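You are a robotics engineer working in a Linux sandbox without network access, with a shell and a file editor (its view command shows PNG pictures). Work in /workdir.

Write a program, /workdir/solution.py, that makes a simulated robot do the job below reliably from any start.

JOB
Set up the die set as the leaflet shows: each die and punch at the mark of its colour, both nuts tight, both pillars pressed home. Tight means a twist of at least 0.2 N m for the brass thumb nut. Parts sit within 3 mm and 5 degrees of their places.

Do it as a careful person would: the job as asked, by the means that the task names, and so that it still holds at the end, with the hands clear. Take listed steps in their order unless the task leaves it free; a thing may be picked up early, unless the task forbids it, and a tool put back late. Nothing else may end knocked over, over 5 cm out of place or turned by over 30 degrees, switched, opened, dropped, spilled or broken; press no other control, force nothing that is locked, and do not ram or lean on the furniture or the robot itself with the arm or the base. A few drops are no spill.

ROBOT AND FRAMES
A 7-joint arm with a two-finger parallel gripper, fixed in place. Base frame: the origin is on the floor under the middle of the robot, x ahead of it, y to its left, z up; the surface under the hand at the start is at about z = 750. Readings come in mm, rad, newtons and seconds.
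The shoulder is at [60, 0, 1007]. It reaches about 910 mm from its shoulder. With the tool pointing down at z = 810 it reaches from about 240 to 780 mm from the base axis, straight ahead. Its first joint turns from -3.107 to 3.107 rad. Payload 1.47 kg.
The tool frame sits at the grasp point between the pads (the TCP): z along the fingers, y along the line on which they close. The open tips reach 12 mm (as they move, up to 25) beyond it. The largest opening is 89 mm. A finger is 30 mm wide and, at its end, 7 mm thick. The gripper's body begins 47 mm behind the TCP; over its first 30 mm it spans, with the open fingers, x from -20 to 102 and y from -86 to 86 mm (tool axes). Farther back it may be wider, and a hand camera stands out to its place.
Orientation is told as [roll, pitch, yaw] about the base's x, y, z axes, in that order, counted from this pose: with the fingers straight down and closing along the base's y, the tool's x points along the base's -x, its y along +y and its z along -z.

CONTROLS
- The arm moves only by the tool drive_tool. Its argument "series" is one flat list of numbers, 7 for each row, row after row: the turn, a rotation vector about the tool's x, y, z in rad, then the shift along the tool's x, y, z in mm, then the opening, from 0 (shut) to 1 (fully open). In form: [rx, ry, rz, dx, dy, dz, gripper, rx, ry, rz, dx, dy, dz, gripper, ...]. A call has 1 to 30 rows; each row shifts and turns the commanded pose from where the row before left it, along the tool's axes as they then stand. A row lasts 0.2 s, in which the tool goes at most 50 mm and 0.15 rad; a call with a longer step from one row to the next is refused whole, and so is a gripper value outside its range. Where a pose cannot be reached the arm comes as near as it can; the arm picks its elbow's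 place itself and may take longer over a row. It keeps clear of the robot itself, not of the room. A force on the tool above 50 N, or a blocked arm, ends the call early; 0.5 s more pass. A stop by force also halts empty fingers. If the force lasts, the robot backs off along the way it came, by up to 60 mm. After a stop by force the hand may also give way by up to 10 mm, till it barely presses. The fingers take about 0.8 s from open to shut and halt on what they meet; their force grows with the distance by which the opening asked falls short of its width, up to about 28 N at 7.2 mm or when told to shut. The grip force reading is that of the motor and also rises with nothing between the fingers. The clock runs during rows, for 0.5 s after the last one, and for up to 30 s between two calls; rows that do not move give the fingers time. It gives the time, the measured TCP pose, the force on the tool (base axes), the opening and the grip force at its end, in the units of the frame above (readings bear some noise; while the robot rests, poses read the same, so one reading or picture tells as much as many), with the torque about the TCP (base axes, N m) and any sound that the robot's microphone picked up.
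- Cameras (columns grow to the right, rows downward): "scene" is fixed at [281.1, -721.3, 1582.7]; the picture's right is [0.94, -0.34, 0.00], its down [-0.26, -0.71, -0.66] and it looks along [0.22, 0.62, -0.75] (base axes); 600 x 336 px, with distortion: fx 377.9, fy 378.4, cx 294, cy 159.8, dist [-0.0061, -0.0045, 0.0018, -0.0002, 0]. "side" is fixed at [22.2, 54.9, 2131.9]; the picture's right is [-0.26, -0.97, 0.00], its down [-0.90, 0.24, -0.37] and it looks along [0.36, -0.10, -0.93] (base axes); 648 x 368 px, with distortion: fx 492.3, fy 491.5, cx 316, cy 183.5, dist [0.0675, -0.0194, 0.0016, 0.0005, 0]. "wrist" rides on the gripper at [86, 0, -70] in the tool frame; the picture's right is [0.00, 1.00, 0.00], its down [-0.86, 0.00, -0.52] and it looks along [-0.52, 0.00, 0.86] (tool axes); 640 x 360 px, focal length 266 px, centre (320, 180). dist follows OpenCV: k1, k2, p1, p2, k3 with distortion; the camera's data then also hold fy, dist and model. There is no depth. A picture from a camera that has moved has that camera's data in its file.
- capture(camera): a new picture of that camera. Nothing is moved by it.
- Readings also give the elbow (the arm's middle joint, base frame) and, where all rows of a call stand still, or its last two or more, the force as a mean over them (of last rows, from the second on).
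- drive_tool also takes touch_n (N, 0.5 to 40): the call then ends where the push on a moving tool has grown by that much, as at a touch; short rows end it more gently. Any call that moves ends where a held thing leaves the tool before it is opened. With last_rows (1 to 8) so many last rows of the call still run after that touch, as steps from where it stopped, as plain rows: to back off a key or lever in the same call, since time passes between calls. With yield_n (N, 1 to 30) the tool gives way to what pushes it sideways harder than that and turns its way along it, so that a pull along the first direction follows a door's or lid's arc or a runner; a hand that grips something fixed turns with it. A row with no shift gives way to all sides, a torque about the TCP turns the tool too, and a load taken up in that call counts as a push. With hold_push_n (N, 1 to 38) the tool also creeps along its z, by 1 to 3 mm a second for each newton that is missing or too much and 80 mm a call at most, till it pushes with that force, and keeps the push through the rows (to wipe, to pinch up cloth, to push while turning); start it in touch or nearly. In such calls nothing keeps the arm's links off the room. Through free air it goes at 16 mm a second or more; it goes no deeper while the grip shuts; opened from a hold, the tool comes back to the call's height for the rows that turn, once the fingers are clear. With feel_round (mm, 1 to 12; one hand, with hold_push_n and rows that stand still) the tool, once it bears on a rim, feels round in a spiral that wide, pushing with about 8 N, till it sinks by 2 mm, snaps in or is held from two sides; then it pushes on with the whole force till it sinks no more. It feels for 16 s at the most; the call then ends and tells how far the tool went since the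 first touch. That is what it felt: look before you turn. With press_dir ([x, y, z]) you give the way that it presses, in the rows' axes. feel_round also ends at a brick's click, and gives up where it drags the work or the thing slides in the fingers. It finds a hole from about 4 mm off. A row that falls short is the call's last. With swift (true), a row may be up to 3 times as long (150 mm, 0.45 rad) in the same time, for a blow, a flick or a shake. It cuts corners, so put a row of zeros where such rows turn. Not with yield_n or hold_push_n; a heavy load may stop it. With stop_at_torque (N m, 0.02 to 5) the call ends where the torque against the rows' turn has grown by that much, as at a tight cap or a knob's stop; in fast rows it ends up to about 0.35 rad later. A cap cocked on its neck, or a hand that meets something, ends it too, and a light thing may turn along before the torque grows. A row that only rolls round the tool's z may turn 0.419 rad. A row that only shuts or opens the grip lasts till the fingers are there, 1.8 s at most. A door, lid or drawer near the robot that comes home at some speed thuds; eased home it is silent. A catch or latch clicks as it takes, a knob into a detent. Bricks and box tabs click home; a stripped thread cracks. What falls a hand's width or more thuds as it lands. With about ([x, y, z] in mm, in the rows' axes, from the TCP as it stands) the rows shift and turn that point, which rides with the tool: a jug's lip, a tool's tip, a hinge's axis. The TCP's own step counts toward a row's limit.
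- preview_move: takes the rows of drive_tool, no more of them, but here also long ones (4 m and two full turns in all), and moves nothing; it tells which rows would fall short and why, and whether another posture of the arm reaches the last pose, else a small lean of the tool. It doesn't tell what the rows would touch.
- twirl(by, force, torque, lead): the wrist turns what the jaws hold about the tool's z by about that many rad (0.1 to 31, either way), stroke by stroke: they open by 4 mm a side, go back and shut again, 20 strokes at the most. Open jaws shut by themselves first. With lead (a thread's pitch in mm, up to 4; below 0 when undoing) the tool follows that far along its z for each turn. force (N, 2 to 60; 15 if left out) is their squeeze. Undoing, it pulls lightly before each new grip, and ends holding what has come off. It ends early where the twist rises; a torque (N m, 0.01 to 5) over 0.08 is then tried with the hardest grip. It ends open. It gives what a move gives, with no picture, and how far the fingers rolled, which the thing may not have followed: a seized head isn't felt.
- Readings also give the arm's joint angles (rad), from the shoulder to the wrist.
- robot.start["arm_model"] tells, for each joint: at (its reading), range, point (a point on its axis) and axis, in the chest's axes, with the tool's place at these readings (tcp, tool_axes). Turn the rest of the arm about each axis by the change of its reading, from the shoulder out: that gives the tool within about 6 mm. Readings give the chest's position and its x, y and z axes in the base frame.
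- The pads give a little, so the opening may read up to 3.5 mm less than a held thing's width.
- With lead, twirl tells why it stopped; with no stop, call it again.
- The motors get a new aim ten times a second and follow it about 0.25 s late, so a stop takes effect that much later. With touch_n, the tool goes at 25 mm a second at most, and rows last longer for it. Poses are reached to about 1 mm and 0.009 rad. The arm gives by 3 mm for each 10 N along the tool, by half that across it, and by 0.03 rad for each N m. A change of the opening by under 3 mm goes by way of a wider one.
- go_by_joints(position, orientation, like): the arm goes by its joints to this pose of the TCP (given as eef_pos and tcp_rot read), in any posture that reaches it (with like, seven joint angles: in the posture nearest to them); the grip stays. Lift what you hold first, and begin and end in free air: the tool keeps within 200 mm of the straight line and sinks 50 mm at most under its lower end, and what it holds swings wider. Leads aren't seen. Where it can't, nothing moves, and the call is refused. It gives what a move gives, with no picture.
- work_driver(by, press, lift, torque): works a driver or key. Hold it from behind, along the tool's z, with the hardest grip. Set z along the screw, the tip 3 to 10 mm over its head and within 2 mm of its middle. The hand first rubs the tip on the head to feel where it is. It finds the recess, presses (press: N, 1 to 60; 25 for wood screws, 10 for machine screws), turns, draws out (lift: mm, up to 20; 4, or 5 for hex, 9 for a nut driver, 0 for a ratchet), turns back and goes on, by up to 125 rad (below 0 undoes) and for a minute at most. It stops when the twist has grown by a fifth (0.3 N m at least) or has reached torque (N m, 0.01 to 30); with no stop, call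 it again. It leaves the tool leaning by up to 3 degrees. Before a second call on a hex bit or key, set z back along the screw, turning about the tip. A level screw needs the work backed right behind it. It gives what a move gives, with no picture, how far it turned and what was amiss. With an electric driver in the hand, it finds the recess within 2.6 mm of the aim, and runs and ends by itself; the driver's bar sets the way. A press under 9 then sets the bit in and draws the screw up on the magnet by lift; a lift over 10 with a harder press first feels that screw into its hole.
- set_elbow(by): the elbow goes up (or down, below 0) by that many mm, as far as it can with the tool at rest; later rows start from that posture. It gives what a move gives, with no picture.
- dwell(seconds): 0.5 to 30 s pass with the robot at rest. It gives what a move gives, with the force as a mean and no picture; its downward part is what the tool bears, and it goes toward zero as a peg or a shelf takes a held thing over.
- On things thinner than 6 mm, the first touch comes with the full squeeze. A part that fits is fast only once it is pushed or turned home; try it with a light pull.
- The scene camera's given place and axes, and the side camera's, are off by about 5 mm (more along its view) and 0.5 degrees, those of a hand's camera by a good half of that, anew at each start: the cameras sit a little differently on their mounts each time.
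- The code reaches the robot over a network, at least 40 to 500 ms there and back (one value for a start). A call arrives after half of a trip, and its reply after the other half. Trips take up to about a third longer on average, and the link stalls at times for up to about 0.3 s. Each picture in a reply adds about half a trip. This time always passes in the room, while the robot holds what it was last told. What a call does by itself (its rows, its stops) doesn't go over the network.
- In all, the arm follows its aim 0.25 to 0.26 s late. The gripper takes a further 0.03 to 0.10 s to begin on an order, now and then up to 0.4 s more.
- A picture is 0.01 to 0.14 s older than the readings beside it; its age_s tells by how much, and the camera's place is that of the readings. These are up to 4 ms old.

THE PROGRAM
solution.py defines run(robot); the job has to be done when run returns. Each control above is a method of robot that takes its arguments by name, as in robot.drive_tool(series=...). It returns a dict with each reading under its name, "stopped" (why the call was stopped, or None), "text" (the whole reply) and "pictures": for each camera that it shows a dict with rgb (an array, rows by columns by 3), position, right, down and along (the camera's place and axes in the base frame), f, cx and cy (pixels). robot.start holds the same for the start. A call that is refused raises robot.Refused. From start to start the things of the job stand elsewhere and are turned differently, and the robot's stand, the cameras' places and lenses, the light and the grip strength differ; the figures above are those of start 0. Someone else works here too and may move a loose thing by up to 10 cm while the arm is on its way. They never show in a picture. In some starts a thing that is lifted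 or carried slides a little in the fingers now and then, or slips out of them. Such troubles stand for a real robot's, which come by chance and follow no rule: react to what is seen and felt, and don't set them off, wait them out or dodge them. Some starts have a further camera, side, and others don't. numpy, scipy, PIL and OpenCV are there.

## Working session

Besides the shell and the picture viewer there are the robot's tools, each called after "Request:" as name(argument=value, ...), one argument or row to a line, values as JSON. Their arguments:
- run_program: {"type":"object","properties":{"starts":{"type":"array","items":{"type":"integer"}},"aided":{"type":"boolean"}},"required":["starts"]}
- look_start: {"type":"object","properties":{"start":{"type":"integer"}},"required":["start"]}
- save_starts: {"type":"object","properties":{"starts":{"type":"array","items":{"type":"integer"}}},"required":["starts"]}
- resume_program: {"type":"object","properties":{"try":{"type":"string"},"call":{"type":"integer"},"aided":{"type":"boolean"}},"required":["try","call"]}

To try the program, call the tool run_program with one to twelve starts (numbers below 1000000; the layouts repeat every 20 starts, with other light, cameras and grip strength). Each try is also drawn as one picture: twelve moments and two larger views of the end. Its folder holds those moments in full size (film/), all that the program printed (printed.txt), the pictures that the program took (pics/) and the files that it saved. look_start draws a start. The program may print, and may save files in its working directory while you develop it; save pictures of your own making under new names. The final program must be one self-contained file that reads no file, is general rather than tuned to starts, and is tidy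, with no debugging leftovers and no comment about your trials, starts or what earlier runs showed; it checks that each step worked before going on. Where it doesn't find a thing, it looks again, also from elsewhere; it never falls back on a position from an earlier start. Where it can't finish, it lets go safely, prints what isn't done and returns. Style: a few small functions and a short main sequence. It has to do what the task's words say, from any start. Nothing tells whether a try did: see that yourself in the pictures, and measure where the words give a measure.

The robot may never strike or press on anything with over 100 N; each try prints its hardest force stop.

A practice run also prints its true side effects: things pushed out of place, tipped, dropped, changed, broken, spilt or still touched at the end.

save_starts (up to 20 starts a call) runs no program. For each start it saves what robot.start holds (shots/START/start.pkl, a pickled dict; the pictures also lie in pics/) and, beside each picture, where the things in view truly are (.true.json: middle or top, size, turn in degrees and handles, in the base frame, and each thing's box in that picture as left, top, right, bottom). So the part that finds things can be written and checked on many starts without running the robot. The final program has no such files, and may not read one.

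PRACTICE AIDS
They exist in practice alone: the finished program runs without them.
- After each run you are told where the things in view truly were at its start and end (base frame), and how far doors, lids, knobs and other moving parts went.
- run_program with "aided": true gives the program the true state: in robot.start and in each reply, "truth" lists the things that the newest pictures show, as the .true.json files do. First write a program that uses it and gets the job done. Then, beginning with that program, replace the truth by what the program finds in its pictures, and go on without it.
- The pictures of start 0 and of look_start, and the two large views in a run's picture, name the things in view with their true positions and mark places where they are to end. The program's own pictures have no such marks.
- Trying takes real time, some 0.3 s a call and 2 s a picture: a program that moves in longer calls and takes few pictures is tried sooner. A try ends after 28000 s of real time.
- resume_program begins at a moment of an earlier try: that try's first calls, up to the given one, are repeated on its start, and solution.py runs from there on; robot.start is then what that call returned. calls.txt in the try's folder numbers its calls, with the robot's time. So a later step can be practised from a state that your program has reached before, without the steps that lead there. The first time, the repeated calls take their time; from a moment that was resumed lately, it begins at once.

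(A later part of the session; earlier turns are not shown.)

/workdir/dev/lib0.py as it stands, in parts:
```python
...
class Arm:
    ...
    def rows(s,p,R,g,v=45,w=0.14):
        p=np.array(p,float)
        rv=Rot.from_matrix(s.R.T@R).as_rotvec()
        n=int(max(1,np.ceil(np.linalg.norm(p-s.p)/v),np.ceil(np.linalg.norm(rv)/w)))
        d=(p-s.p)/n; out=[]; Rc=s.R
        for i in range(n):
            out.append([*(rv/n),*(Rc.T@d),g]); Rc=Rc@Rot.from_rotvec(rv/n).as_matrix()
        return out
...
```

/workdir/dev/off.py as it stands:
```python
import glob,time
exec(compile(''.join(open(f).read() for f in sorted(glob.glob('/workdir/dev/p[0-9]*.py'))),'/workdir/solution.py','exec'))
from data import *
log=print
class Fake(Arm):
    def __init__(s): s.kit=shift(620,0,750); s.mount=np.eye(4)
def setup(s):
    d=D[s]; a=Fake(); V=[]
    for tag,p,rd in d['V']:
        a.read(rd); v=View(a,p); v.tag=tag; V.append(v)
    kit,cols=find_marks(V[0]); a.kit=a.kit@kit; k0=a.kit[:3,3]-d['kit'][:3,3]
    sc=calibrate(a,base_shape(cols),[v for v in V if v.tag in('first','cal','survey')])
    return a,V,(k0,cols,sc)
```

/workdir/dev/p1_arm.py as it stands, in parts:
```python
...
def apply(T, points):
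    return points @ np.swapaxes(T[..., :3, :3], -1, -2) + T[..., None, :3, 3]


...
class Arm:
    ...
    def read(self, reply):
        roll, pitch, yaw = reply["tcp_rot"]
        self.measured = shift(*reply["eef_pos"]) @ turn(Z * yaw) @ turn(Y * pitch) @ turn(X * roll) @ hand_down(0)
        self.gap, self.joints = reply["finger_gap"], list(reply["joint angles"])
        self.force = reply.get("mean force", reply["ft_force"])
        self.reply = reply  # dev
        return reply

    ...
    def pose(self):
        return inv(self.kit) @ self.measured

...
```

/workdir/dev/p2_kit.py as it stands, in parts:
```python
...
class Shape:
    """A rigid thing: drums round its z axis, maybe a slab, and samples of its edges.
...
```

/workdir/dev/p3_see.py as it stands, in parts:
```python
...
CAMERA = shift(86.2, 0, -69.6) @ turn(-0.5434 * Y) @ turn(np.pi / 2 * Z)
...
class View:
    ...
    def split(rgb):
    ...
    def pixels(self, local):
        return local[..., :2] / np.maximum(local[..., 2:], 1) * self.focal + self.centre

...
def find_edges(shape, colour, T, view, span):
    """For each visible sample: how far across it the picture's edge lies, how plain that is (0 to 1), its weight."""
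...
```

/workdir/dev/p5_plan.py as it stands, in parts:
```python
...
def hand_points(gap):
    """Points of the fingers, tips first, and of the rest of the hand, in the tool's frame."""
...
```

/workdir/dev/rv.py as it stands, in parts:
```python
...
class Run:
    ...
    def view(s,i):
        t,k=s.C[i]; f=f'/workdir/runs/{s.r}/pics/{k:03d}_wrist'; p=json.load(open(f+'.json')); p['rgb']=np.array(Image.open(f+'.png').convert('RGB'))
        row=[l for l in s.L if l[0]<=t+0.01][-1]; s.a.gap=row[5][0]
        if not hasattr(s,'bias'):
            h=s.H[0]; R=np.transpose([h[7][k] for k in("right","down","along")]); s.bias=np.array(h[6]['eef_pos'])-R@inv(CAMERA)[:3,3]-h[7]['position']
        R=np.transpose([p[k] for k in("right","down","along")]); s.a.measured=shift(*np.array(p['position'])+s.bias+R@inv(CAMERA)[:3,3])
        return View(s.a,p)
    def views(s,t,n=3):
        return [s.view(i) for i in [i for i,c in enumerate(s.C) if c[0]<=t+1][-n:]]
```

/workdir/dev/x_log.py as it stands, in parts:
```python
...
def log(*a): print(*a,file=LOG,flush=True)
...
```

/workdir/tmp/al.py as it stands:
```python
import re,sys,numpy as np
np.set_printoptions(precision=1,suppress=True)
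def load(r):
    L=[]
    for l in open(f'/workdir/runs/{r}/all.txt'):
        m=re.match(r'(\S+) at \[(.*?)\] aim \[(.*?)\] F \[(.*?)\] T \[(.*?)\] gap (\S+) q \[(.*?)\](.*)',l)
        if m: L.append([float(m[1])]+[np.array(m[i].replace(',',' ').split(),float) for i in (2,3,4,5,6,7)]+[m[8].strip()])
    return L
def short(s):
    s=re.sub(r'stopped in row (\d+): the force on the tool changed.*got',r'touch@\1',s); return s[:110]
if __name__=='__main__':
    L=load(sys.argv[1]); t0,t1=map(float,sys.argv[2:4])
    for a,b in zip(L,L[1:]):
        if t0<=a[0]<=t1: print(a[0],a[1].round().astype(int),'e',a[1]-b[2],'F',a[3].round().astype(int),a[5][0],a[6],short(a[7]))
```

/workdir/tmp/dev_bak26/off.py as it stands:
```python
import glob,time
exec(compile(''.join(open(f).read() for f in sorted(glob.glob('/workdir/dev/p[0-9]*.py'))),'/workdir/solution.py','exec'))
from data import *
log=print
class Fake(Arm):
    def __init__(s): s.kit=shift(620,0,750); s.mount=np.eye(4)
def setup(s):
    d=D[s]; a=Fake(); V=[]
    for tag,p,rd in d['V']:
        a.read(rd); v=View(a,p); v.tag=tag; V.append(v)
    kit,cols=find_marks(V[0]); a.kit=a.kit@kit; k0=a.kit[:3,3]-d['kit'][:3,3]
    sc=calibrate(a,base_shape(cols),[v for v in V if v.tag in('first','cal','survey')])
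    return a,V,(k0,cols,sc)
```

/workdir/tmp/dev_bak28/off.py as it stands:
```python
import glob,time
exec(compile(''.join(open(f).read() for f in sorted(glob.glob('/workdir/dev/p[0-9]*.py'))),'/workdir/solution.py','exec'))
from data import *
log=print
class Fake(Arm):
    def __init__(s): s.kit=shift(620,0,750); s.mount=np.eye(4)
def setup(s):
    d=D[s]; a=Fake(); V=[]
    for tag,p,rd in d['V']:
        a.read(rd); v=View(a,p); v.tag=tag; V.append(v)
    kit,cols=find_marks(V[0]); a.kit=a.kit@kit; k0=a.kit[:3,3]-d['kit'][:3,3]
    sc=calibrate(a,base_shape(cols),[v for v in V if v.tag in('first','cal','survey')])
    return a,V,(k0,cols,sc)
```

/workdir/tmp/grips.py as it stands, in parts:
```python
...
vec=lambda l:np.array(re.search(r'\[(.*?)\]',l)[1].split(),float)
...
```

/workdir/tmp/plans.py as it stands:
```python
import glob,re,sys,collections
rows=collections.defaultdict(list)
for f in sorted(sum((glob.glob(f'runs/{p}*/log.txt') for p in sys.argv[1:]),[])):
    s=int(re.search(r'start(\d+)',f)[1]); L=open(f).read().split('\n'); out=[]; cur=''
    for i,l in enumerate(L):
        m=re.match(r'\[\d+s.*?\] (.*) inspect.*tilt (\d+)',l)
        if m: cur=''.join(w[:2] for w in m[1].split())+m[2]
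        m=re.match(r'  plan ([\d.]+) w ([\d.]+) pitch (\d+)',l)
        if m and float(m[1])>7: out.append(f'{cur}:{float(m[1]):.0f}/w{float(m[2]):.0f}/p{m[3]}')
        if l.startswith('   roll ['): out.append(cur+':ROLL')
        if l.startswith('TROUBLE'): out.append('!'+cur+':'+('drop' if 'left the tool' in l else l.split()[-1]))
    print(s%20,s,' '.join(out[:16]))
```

```bash
cd /workdir; for d in runs/02[1368]_start*; do echo -n "$(basename $d | sed 's/start//') "; grep -h " pressed " $d/log.txt | sed -e 's/ F \[.*//; s/ *pressed \(.\)[a-z]* [0-9.]*/\1/; s/  */ /g' | tr '\n' ' '; echo; done; python3 tmp/al.py 028_start114 1170 1179; python3 tmp/al.py 028_start114 1203 1219;  python3 tmp/al.py 028_start114 1306 1321; grep -A3 "^1178.3" runs/028_start114/all.txt
```

```text
021_60 T [4. 0.1 0.3] T [ 4.3 -1.2 0.4] 
021_62 
021_64 T [ 4.2 -0.6 1.2] T [ 3.3 -1.6 1.1] 
021_66 T [ 3.1 -0.3 0.9] T [ 4.2 -1. 1. ] 
021_67 T [3.7 0.3 0.7] T [ 3.6 -1. 0.4] 
021_68 T [ 3.5 0.4 -0.6] T [ 3.6 -2. -0.2] 
021_70 T [ 4. 0. -0.8] T [ 3.1 -0.6 -0.5] 
021_73 T [3.9 0.4 1.2] T [ 4. -0.2 1.1] 
021_78 T [ 1.9 2.2 -0.1] T [ 3.6 -0.1 0. ] 
021_79 T [4.5 1. 0. ] T [ 3. -0.8 0. ] 
023_61 T [3.5 1.1 0.7] T [3.5 0.3 0.8] 
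023_63 T [ 3.1 0. -0.5] 
023_65 T [3.9 0.3 0.9] T [ 3.7 -1.6 1.3] 
023_69 T [ 3.8 -0.4 -0.1] T [ 3.6 -0.6 -0.1] 
023_71 T [ 4.2 0.2 -0.1] T [ 2.7 -1. -0.1] 
023_72 T [ 2.1 -1.4 -0.1] 
023_74 T [3.3 0.8 0.1] T [ 4.1 -1.6 0.2] 
023_75 T [4.2 0.2 0.5] T [ 3.8 -2.2 0.2] 
023_76 T [ 4.5 1. -0.1] T [ 3.5 -0.7 -0.1] 
023_77 T [3.7 0.1 0.4] T [ 3.6 -0.3 0.4] 
023_82 T [3.6 0.3 0.7] T [3.5 0.4 0.3] 
026_100 T [ 4.9 -0.4 0.8] T [ 4.3 -1.5 0.6] 
026_101 T [4. 0.6 0.8] T [ 3. -1.7 0.6] 
026_102 F [5.7 1.4 1.9] F [4.8 1. 0.8] T [ 3.7 -0.7 -0.2] 
026_103 T [ 4.1 0.7 -0.5] T [ 3.6 -1.2 -0.5] 
026_104 T [ 3.8 -0.2 0.3] T [ 4.1 -1. 0.2] 
026_105 T [ 4. 0.3 -0.8] T [ 4.4 -0.4 -1.1] 
026_106 T [ 3.5 -0.1 -0.1] T [ 3.8 -1.5 -0.1] 
026_107 T [ 3.6 -0.4 0.2] T [ 4.9 -1. 0.4] 
026_108 T [ 3.2 -0.4 0.1] T [ 4.2 -1.3 -0.1] 
026_109 F [ 2.9 -0.4 0.1] T [ 4.3 -0.3 0.2] 
028_110 T [3.8 0.4 0.2] T [ 2.9 -1.9 0.2] 
028_111 T [ 4.6 0.6 -0.5] T [ 2.8 -0.7 -0.7] 
028_112 T [ 3.9 0.1 -0.2] T [ 3.6 -0.8 -0. ] 
028_113 T [ 3.3 0.1 -0.2] T [ 3.9 -0.8 -0.2] 
028_114 F [6.2 0.9 4.4] F [5.7 1.4 3.8] T [4.4 1. 0.8] T [ 3.2 -0.7 0.8] 
028_115 T [ 4. 0.9 -0.1] T [ 4.5 -1.2 0.1] 
028_116 T [ 3.6 1.6 -0.3] T [ 4.1 -1.3 -0.2] 
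028_117 T [ 3.5 0.1 -0.4] T [ 3.6 -1. -0.5] 
028_118 T [ 4.2 -0.2 -0.2] T [ 3.4 -1.4 -0.2] 
028_119 T [ 3.5 0.8 -0.6] T [ 3. -0.8 -0.6] 
028_126 T [ 4. -0.2 -1. ] T [ 4.1 -1.2 -1.1] 
1170.5 [ -1 120 185] e [-0.8 -2.  -1. ] F [0 0 0] 10.0 [ 0.2  0.5 -0.   1.4  0.   1.2  0.2] 
1172.0 [ -1 120 185] e [-1.  -1.5 -0.8] F [0 0 0] 0.3 [ 0.2  0.5 -0.   1.4  0.   1.2  0.2] 
1172.8 [  0 122 186] e [ 0.4 -0.3  0.6] F [-1 -2  0] 0.3 [ 0.2  0.5 -0.   1.4  0.   1.2  0.2] 
1175.7 [  1 122 162] e [ 1.4  0.2 -0.1] F [0 1 0] 0.3 [ 0.2  0.5 -0.   1.5  0.   1.1  0.2] touch@11
1178.3 [  4 122 161] e [ 4.   0.1 -1.1] F [ 0  0 12] 0.3 [ 0.2  0.5 -0.   1.5  0.   1.1  0.2] 
1204.4 [  0 123 189] e [-0.1  0.6  3. ] F [0 0 0] 0.0 [ 0.3  0.5 -0.1  1.4  0.1  1.2  0.2] 
1205.2 [  0 122 185] e [ 0.3  0.  -0.5] F [ 0 -1 -1] 0.0 [ 0.3  0.5 -0.1  1.4  0.1  1.2  0.2] 
1208.3 [  1 123 160] e [0.8 1.  0.2] F [0 0 0] 0.0 [ 0.3  0.5 -0.1  1.5  0.1  1.1  0.2] touch@13
1211.0 [  3 123 160] e [3.2 1.  0.3] F [-1 -1 12] 0.0 [ 0.3  0.5 -0.1  1.5  0.1  1.1  0.2] 
1213.6 [  5 124 159] e [ 4.7  1.5 -0.1] F [-2 -1 18] 0.0 [ 0.3  0.5 -0.1  1.5  0.1  1.1  0.2] 
1216.2 [  6 124 159] e [0. 0. 0.] F [-2 -1 23] 0.0 [ 0.3  0.5 -0.1  1.5  0.1  1.1  0.2] 
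1217.1 [  6 123 159] e [ 0.  -0.1  0.5] F [0 0 0] 0.0 [ 0.3  0.5 -0.1  1.5  0.1  1.1  0.2] 
1218.9 [  6 123 184] e [ 0.1 -0.7  0.4] F [ 0 -1  0] 0.0 [ 0.3  0.5 -0.1  1.4  0.1  1.2  0.2] 
1307.2 [  0 121 185] e [-0.2 -0.9 -0.9] F [0 0 0] 0.0 [ 0.2  0.5 -0.   1.4  0.   1.2  0.2] 
1308.0 [  0 122 186] e [ 0.5 -0.3  0.1] F [-1 -1  0] 0.0 [ 0.2  0.5 -0.   1.4  0.   1.2  0.2] 
1311.0 [  2 123 159] e [1.7 0.7 0.1] F [0 0 0] 0.0 [ 0.2  0.5 -0.   1.5  0.   1.1  0.2] touch@12
1313.6 [  3 122 156] e [ 3.2  0.5 -2.8] F [-1  0 12] 0.0 [ 0.2  0.5 -0.   1.5  0.   1.1  0.2] ['heard: snap']
1316.2 [  4 122 156] e [ 3.7  0.5 -2.8] F [-4 -1 18] 0.0 [ 0.2  0.6 -0.   1.5  0.   1.1  0.2] 
1318.8 [  5 123 156] e [0. 0. 0.] F [-4 -1 24] 0.0 [ 0.2  0.5 -0.   1.5  0.   1.1  0.2] 
1319.7 [  4 123 156] e [-0.2  0.   0.2] F [ 0 -1  1] 0.0 [ 0.2  0.5 -0.   1.5 -0.   1.1  0.2] 
1178.3 at [  4.  122.1 160.7] aim [  0.  122.  161.8] F [-0.5  0.2 11.7] T [0.02, 0.05, -0.01] gap 0.3 q [ 0.2  0.5 -0.   1.5  0.   1.1  0.2]  
1181.0 at [  4.4 122.6 160. ] aim [  0.  122.  161.8] F [-0.9 -0.1 18. ] T [0.04, 0.04, -0.02] gap 0.3 q [ 0.2  0.5 -0.   1.5  0.   1.1  0.2]  
1183.6 at [  6.2 122.7 159.3] aim [  0.  122.  161.8] F [-1.3 -0.1 23.1] T [0.07, 0.08, 0.03] gap 0.3 q [ 0.2  0.5 -0.   1.5  0.   1.1  0.2]  
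1184.4 at [  6.2 122.9 160. ] aim [  6.2 122.7 159.3] F [-0.2  0.1  0.7] T [0.0, 0.02, 0.01] gap 0.3 q [ 0.2  0.5 -0.   1.5  0.   1.1  0.2]  
```

```bash
cd /workdir; cat dev/x_punch.py tmp/t4.py; for r in runs/027_start* ; do echo $r; grep -E "plan|at take|TROUBLE" $r/log.txt | sed -e 's/stopped in row \([0-9]*\): the force.*/touch@\1/; s/  */ /g' | head -4; done; for r in 023_start74 021_start70 028_start110 023_start77 028_start117 028_start126; do echo $r; grep -A2 "red punch inspect" runs/$r/log.txt | head -3| sed -e 's/stopped in row \([0-9]*\): the force.*/touch@\1/; s/  */ /g'; done
```

```text
def run(robot):
    bench = Bench(robot); arm=bench.arm
    steps=bench.survey(); p=[q for q in steps[6] if q.colour=='red'][0]
    def tr(f):
        try: f()
        except Trouble as e:
            log('TROUBLE',e); print('TROUBLE',e)
            with suppress(Trouble): let_go(arm)
    def aside(q):
        bench.inspect(q); plan=make_plan(Room(arm,bench.others(q)),q,True)
        if plan: transfer(bench,q,plan)
    for q in steps[0]+steps[5]+steps[6]:
        if q is not p and q.pose is not None and min(norm((q.head-p.head)[:2]),norm((q.head-p.pose[:3,3])[:2]))<56: tr(lambda:aside(q))
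    def there_and_back(only):
        bench.inspect(p); p.failed_widths=(23.4,12)*5*only; plan=make_plan(Room(arm,bench.others(p)),p,True); p.failed_widths=()
        if not plan: raise Trouble('no plan')
        log_plan(p,plan); held=pick(bench,p,plan); log('  gap',arm.gap,arm.force)
        carry(bench,p,held,plan.leave@inv(held@plan.grasp),plan.depth,0)
        carry(bench,p,held,plan.take,20,8); arm.grip(plan.width+5); arm.rise(30,step=5); print('OK',round(plan.width,1),round(plan.cost,1))
    for only in (0,1,1): tr(lambda:there_and_back(only))
    _p=Arm.press
    def rolled(force):
        bench.inspect(p); h=p.head
        Arm.press=lambda s,*f,**k:(_p(s,force,**k))
        try: roll(bench,p)
        finally: Arm.press=_p
        bench.inspect(p); log('ROLLED',force,p.head-h); print('ROLLED',force,p.head-h)
    for force in (4,9): tr(lambda:rolled(force))
import sys; sys.path.insert(0,'dev')
import off
from off import *
def play(a,steps,leaf,show=5):
    P=[p for st in steps for p in st]+[Part('leaflet','paper',None,leaf,True)]; out=[]
    for st in steps:
        todo=sorted(st,key=lambda p:p.pose[2,2]>.9); fails=0
        while todo and fails<12:
            p=todo[0]; t=time.time()
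            pl=make_plan(Room(a,[q for q in P if q is not p]),p)
            if not pl:
                out.append(f'NONE {p} {p.head.round()} {p.pose[:3,2]}')
                dist=lambda o:norm((apply(o.pose,o.shape.points)-p.head)[:,:2],axis=1).min()
                near=sorted((q for q in P if q is not p and not q.done and dist(q)<120),key=dist)
                for n,q in enumerate(near,1):
                    if make_plan(Room(a,[r for r in P if r not in [p]+near[:n]]),p):
                        pl=make_plan(Room(a,[r for r in P if r is not q]),q,q.kind!=p.kind)
                        if pl: p=q; break
                else:
                    try:
                        tool,st_=plan_roll(Room(a,[q for q in P if q is not p]),p); p.pose=shift(*st_/2)@p.pose; out.append(f'ROLL {st_}'); fails+=2
                    except Trouble: todo=todo[1:]+todo[:1]; fails+=6
                    continue
            lean=[round(np.degrees(np.arccos(-T[2,2].clip(-1,1)))) for T in (pl.grasp,pl.take,pl.leave)]
            end=pl.leave@inv(pl.grasp)
            if pl.cost>show or not pl.final or time.time()-t>8: out.append(f'{p} {pl.cost:.1f} w{pl.width} {lean} {"d%.0f"%(end[2,3]-p.goal[2,3]) if pl.final else "STOP"+str(end[[0,1,2,2],[3,3,3,2]].round().astype(int))} {time.time()-t:.0f}s')
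            if pl.final: todo.remove(p); p.pose=p.goal; p.done=True
            else:
                low=p.shape.lowest(end); p.pose=shift(0,0,(12 if low>11 else 0)-low)@end; fails+=1; p.stops+=1
        for p in todo: p.pose=p.goal; out.append(f'FAILED {p}')
    return out
if __name__=='__main__':
  for s in sys.argv[1:]:
    kit,S=pickle.load(open(f'tmp/lay{s}.pkl','rb')); a=Fake(); a.kit=kit; t0=time.time()
    print(s,' | '.join(play(a,[[Part(*p) for p in st] for st in S],pickle.load(open('tmp/leaflets.pkl','rb'))[int(s)])),round(time.time()-t0),flush=True)
runs/027_start106
 plan 3.2 w 23.4 pitch 0.0 lean 0.0 0.0 to [ 35. 200. 12.] 1.0
 at take 159.5 [-0.4 -0.2 -0.3] F [-0.3 -0.4 0.8] gap 30.3 
 plan 15.2 w 13.399999999999999 pitch 90.0 lean 23.0 11.0 to [-250. 325.7 4.6] 0.2
 at take 200.9 [-0.1 -0.4 -0.1] F [-0.2 0.3 0.5] gap 20.8 
runs/027_start65
 plan 10.5 w 23.4 pitch 55.0 lean 26.0 55.0 to [ 35. 255. 18.] 1.0
 at take 229.9 [-0.7 -0. 0.5] F [0. 0.4 0.3] gap 30.0 
 plan 17.5 w 13.399999999999999 pitch 90.0 lean 23.0 11.0 to [-120. 255.7 16.6] 0.2
 at take 296.8 [-0.2 0.6 -0.3] F [-0.4 -0.1 0.1] gap 20.1 
runs/027_start66
 plan 3.2 w 23.4 pitch 0.0 lean 0.0 0.0 to [ 35. 200. 12.] 1.0
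 at take 197.3 [ 0.8 -0.6 0.2] F [0.3 1.2 0.4] gap 30.1 
 plan 15.2 w 13.399999999999999 pitch 90.0 lean 23.0 11.0 to [-250. 325.7 4.6] 0.2
 at take 243.2 [ 0. -0.3 -0.3] F [-0.6 0.8 1.3] gap 20.5 
runs/027_start70
 plan 3.5 w 21.6 pitch 20.0 lean 20.0 20.0 to [-120. 210. 12.] 1.0
 at take 184.2 [-0.3 0.4 -0.2] F [0.9 0.3 0.4] gap 28.3 
 plan 15.9 w 12 pitch 100.0 lean 21.0 21.0 to [-260. 265.7 4.6] 0.2
 at take 233.7 [0.1 0.3 0.3] F [-0.5 0.4 -0.3] gap 19.0 
runs/027_start71
 plan 3.3 w 23.4 pitch 5.0 lean 5.0 5.0 to [ 35. 200. 12.] 1.0
 at take 160.8 [ 0.1 -0.1 1.2] F [ 0. -0.1 0.5] gap 30.5 
 plan 15.3 w 13.399999999999999 pitch 90.0 lean 15.0 11.0 to [-120. 285.7 16.6] 0.2
 at take 198.6 [-0.1 -0.6 -0.5] F [ 0. -0.6 -1. ] gap 20.9 
runs/027_start74
 plan 3.4 w 23.4 pitch 10.0 lean 10.0 10.0 to [ 35. 200. 12.] 1.0
 at take 150.7 [ 0.2 -0. -0.4] F [-0.3 1. 0.1] gap 29.7 
 plan 16.0 w 12 pitch 70.0 lean 13.0 9.0 to [-120. 215.7 16.6] 0.2
 at take 195.3 [0.2 0. 5.1] F [ 0.9 0.2 -0.3] gap 18.6 touch@10
runs/027_start77
 plan 10.4 w 23.4 pitch 60.0 lean 21.0 60.0 to [ 35. 255. 12.] 1.0
 at take 195.7 [ 0.6 -0.1 -0.5] F [1.7 0.2 0.6] gap 29.9 
 plan 14.6 w 13.399999999999999 pitch 90.0 lean 23.0 11.0 to [-250. 275.7 4.6] 0.2
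 at take 273.1 [-0.4 0.2 0.3] F [ 0.2 0.1 -0.4] gap 20.8 
023_start74
[1531s p128 cpu125 wall1920] red punch inspect [ 79.2 219.7 16.6] tilt 79
 plan 15.1 w 12 pitch 85.0 lean 12.0 6.0 to [-120. 285.7 16.6] 0.2
 at take 1543.4 [-0.5 0.4 -0.3] F [-0.6 -0.1 -0.3] gap 19.4 
021_start70
[1887s p151 cpu128 wall2307] red punch inspect [ 75.6 261.5 15.4] tilt 79
 plan 16.9 w 12 pitch 100.0 lean 21.0 21.0 to [-120. 335.7 16.6] 0.2
 at take 1900.4 [ 0.2 -0.2 -1.1] F [-0.4 -0.5 0.1] gap 19.0 
028_start110
[1808s p145 cpu205 wall2449] red punch inspect [ 75.8 261.4 16.6] tilt 79
 plan 16.0 w 12 pitch 100.0 lean 21.0 21.0 to [-120. 335.7 16.6] 0.2
 at take 1821.1 [ 0.9 -0.8 -0.1] F [ 0.2 -0.8 -0.1] gap 18.9 
023_start77
[1580s p130 cpu118 wall1977] red punch inspect [ 70. 295.1 16.6] tilt 79
 plan 13.3 w 23.4 pitch 95.0 lean 19.0 16.0 to [-120. 285.7 16.6] 0.2
 at take 1594.3 [ 0.2 -1. -0.4] F [-0.8 0.2 -0.5] gap 30.2 
028_start117
[1935s p138 cpu209 wall2716] red punch inspect [ 69.8 295.4 16.6] tilt 79
 plan 13.4 w 23.4 pitch 95.0 lean 19.0 16.0 to [-120. -114.3 16.6] 0.2
 at take 1952.0 [-0.5 0.1 0.4] F [-0.7 -0.1 0.2] gap 29.9 
028_start126
[1660s p143 cpu194 wall2689] red punch inspect [ 5.2 237.1 15.4] tilt 79
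 plan 15.2 w 13.399999999999999 pitch 90.0 lean 23.0 11.0 to [-120. 225.7 16.6] 0.2
 at take 1671.7 [ 0.1 -0.3 -0.2] F [0. 0.4 0. ] gap 20.7 
```

```bash
cd /workdir; python3 tmp/plans.py 026 028 | cut -c1-330
```

```text
0 100 grdi90:9/w25/p65
1 101 yedi90:9/w25/p65 !redi0:missed
2 102 nu180:14/w25/p115 !pi0:fast
3 103 sl90:8/w22/p50 !sl0:drop
4 104 !stpl9:something
5 105 bldi90:9/w25/p85 bldi90:7/w25/p65 sp90:8/w20/p60 repu79:10/w23/p80
6 106 yedi90:9/w25/p95 yedi90:7/w25/p30 bldi90:9/w25/p90 bldi90:8/w25/p65 !nu0:missed repu79:14/w52/p90 !repu79:missed repu79:14/w52/p90 !repu79:missed repu79:14/w52/p90 !repu79:drop repu79:15/w52/p90 !repu79:missed repu79:16/w52/p90 !repu79:missed repu79:17/w52/p90
7 107 grdi90:9/w25/p90 grdi90:7/w25/p40 bldi90:8/w25/p65 !gupl0:drop nu90:9/w25/p95 sl90:10/w22/p65 yepu79:13/w23/p115 !blpu0:drop blpu79:11/w23/p100 !stpl4:drop
8 108 !gupl0:drop
9 109 !yedi0:drop !nu0:drop !nu0:drop sl90:9/w22/p70 !sl0:something !blpu0:drop blpu79:13/w12/p60
10 110 bldi90:9/w25/p85 !sp0:drop !pi0:drop sl90:9/w22/p85 repu79:16/w12/p100 !stpl4:drop
11 111 yedi90:9/w25/p90 yedi90:8/w25/p40 repu79:15/w13/p90
12 112 grdi90:9/w25/p65 !grdi0:drop !sp0:drop sl90:8/w22/p55 sl90:9/w22/p60 repu79:8/w23/p55
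13 113 repu79:8/w23/p65
14 114 yedi90:9/w25/p85 yedi90:7/w25/p30 !pi1:fast !pi2:fast sl90:13/w22/p75 !sl90:drop repu79:15/w12/p85 !repu79:missed !repu79:it !repu79:it !repu79:it !repu79:it !repu79:it !repu79:it !repu79:it !repu79:it
15 115 yedi90:9/w25/p90 grdi90:9/w25/p85 grdi90:7/w25/p35 !sp0:drop sl90:8/w22/p75 !sl0:missed
16 116 sp90:13/w18/p90 sl90:10/w22/p85
17 117 sp90:11/w20/p80 repu79:13/w23/p95
18 118 grdi90:8/w25/p65 sp90:9/w20/p70 !sp60:it !sp59:it !sp59:it !sp60:it !sp59:it sp60:ROLL sp90:16/w18/p90
19 119 repu79:8/w23/p55 !stpl16:down !stpl6:drop !stpl0:it !stpl0:it !stpl0:it !gupl0:it !gupl0:it !gupl0:it !gupl0:it !gupl0:it !gupl0:it !gupl0:found !gupl0:found !gupl0:drop
6 126 yedi90:9/w25/p95 yedi90:7/w25/p30 bldi90:9/w25/p90 bldi90:9/w25/p65 !nu0:missed repu79:15/w13/p90
```

```bash
cd /workdir; cat > tmp/regrip.py <<'E'
import sys; sys.path.insert(0,'tmp')
from grips import *
for r,m,p,B in R:
    pos=np.array(m[3].split(),float); to=vec(p)
    if np.linalg.norm((pos-to)[:2])<10: print(r,m[1],m[2],pos,m[4],to)
S=collections.defaultdict(list)
for d in sorted(sum((glob.glob(f'runs/{p}_start*') for p in sys.argv[1:]),[])):
    L=open(d+'/log.txt').read().split('\n')
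    for a,b in zip(L,L[1:]):
        m=re.match(r'\[(\d+)s.*?\] (.*?) inspect',b)
        if m and re.match(r' *(bar|round)',a) and not d.endswith(('119','t72','t63')): S[m[2] if 'plate' in m[2] else m[2].split()[-1]].append(float(a.split()[-1]))
np.set_printoptions(precision=2)
for k,v in S.items(): print(k,len(v),np.sort(v)[:10],np.median(v))
E
python3 tmp/regrip.py 021 023 026 028
cat > tmp/t52.py <<'E'
import sys; sys.path.insert(0,'dev')
from rv import *
np.set_printoptions(precision=1,suppress=True)
for r in ('028_start114','028_start110','028_start117','028_start113'):
    R=Run(r); V=[R.view(i) for i in range(5,21)]
    for c,hx,hy,z in (((35,282.5),17,98.5,36),((35,-280),17,52,28)):
        sh=Shape(rectangles=[(*c,z,hx,hy,'steel')]); rows=[]
        for v in sorted(V,key=lambda v:norm(v.pose[:2,3]-c))[:3]:
            P,A,o,pl,w=find_edges(sh,None,np.eye(4),v,4)
            rows.append([np.median(o[(A@d>0.7)&(pl>0.5)]) for d in (X,-X,Y,-Y)]+[v.pose[0,3]])
        print(r,c,*np.array(rows))
E
OMP_NUM_THREADS=1 python3 tmp/t52.py 2>/dev/null
```

```text
023_start76 1574 sleeve [ 0.1 55.1 67. ] 10 [-0. 54. 66.]
026_start100 1857 yellow punch [ 6.6 18.4 53.1] 7 [ 0. 18. 51.]
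026_start107 2522 striker plate [  1.    1.6 103. ] 0 [  0.   0. 104.]
026_start107 2618 striker plate [  0.4   0.5 102.9] 0 [  0.   0. 104.]
028_start118 812 spacer [  5.2 -84.5  49.2] 90 [  0. -88.  39.]
028_start119 1691 striker plate [ -1.6  -1.4 118.9] 6 [  0.   0. 104.]
die 355 [0.61 0.62 0.64 0.64 0.64 0.65 0.66 0.66 0.66 0.66] 0.81
spacer 181 [0.49 0.5  0.52 0.59 0.59 0.6  0.6  0.6  0.61 0.61] 0.77
guide plate 83 [0.57 0.6  0.64 0.65 0.65 0.66 0.67 0.68 0.68 0.68] 0.77
nut 243 [0.58 0.58 0.61 0.61 0.63 0.63 0.63 0.64 0.64 0.65] 0.85
pillar 162 [0.59 0.61 0.63 0.64 0.64 0.65 0.65 0.65 0.65 0.65] 0.745
sleeve 326 [0.69 0.69 0.7  0.7  0.7  0.7  0.7  0.7  0.7  0.71] 0.85
punch 344 [0.53 0.54 0.54 0.55 0.56 0.56 0.56 0.57 0.57 0.58] 0.79
striker plate 78 [0.57 0.62 0.62 0.62 0.62 0.63 0.64 0.64 0.64 0.64] 0.7
028_start114 (35, 282.5) [-0.6 -0.7  0.5 -0.3 68.2] [ -0.9  -0.7   nan   0.  -75.2] [-0.6 -0.9  0.6 -0.2 42.8]
028_start114 (35, -280) [-0.6 -0.8  0.  -1.3 67.2] [-0.4 -1.  -0.7 -0.8 65.9] [ -0.7  -0.8  -0.4  -1.1 -78.9]
028_start110 (35, 282.5) [ 0.2 -1.1  0.4  0.2 70.1] [  nan  -1.1   nan   0.4 -70.2] [ 0.3 -0.9  0.4  0.1 73.8]
028_start110 (35, -280) [-0.6 -0.6 -0.2 -0.8 66.6] [-0.5 -0.7 -0.2 -1.1 65.9] [ -0.8  -0.6  -0.5  -0.8 -81.2]
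028_start117 (35, 282.5) [ 0.2 -0.4  0.8  0.4 67.4] [ -0.3  -0.8   nan   0.2 -77.8] [-0.4 -0.   1.5 -0.3 42. ]
028_start117 (35, -280) [ 1.  -1.4  0.1 -0.7 74.1] [ 0.7 -1.2  1.3 -1.5 73.5] [  0.3  -1.5   0.4  -1.  -70.6]
028_start113 (35, 282.5) [ 0.3 -0.8  0.2  0.9 68. ] [  nan  -0.8   nan   0.1 -76. ] [ 0.6 -1.   0.4  0.  66.6]
028_start113 (35, -280) [-0.2 -0.6  0.4 -1.1 71.9] [-0.1 -0.6 -0.2 -0.9 73.4] [ -0.7  -0.6  -0.2  -0.9 -74.3]
```

```bash
cd /workdir; cat > tmp/t53.py <<'E'
import sys; sys.path.insert(0,'dev')
from rv import *
R=Run('028_start119'); v=R.views(1620,2)[0]; gap=R.a.gap; print(gap)
ys,zs=np.meshgrid(np.arange(-50,50,0.1),np.arange(32,-50,-0.1))
P=np.stack([0*ys+15,ys,zs],-1); px=np.float32(v.pixels(apply(inv(CAMERA@R.a.mount),P.reshape(-1,3)))).reshape(*ys.shape,2)
im=cv2.remap(v.rgb,px,None,cv2.INTER_CUBIC); im=np.uint8(255*(im/255)**0.5)
f,b=hand_points(gap)
for p in f: cv2.circle(im,(int((p[1]+50)*10),int((32-p[2])*10)),3,(255,0,0),-1)
Image.fromarray(im).save('tmp/v.png')
E
OMP_NUM_THREADS=1 python3 tmp/t53.py
```

```text
9.6
```

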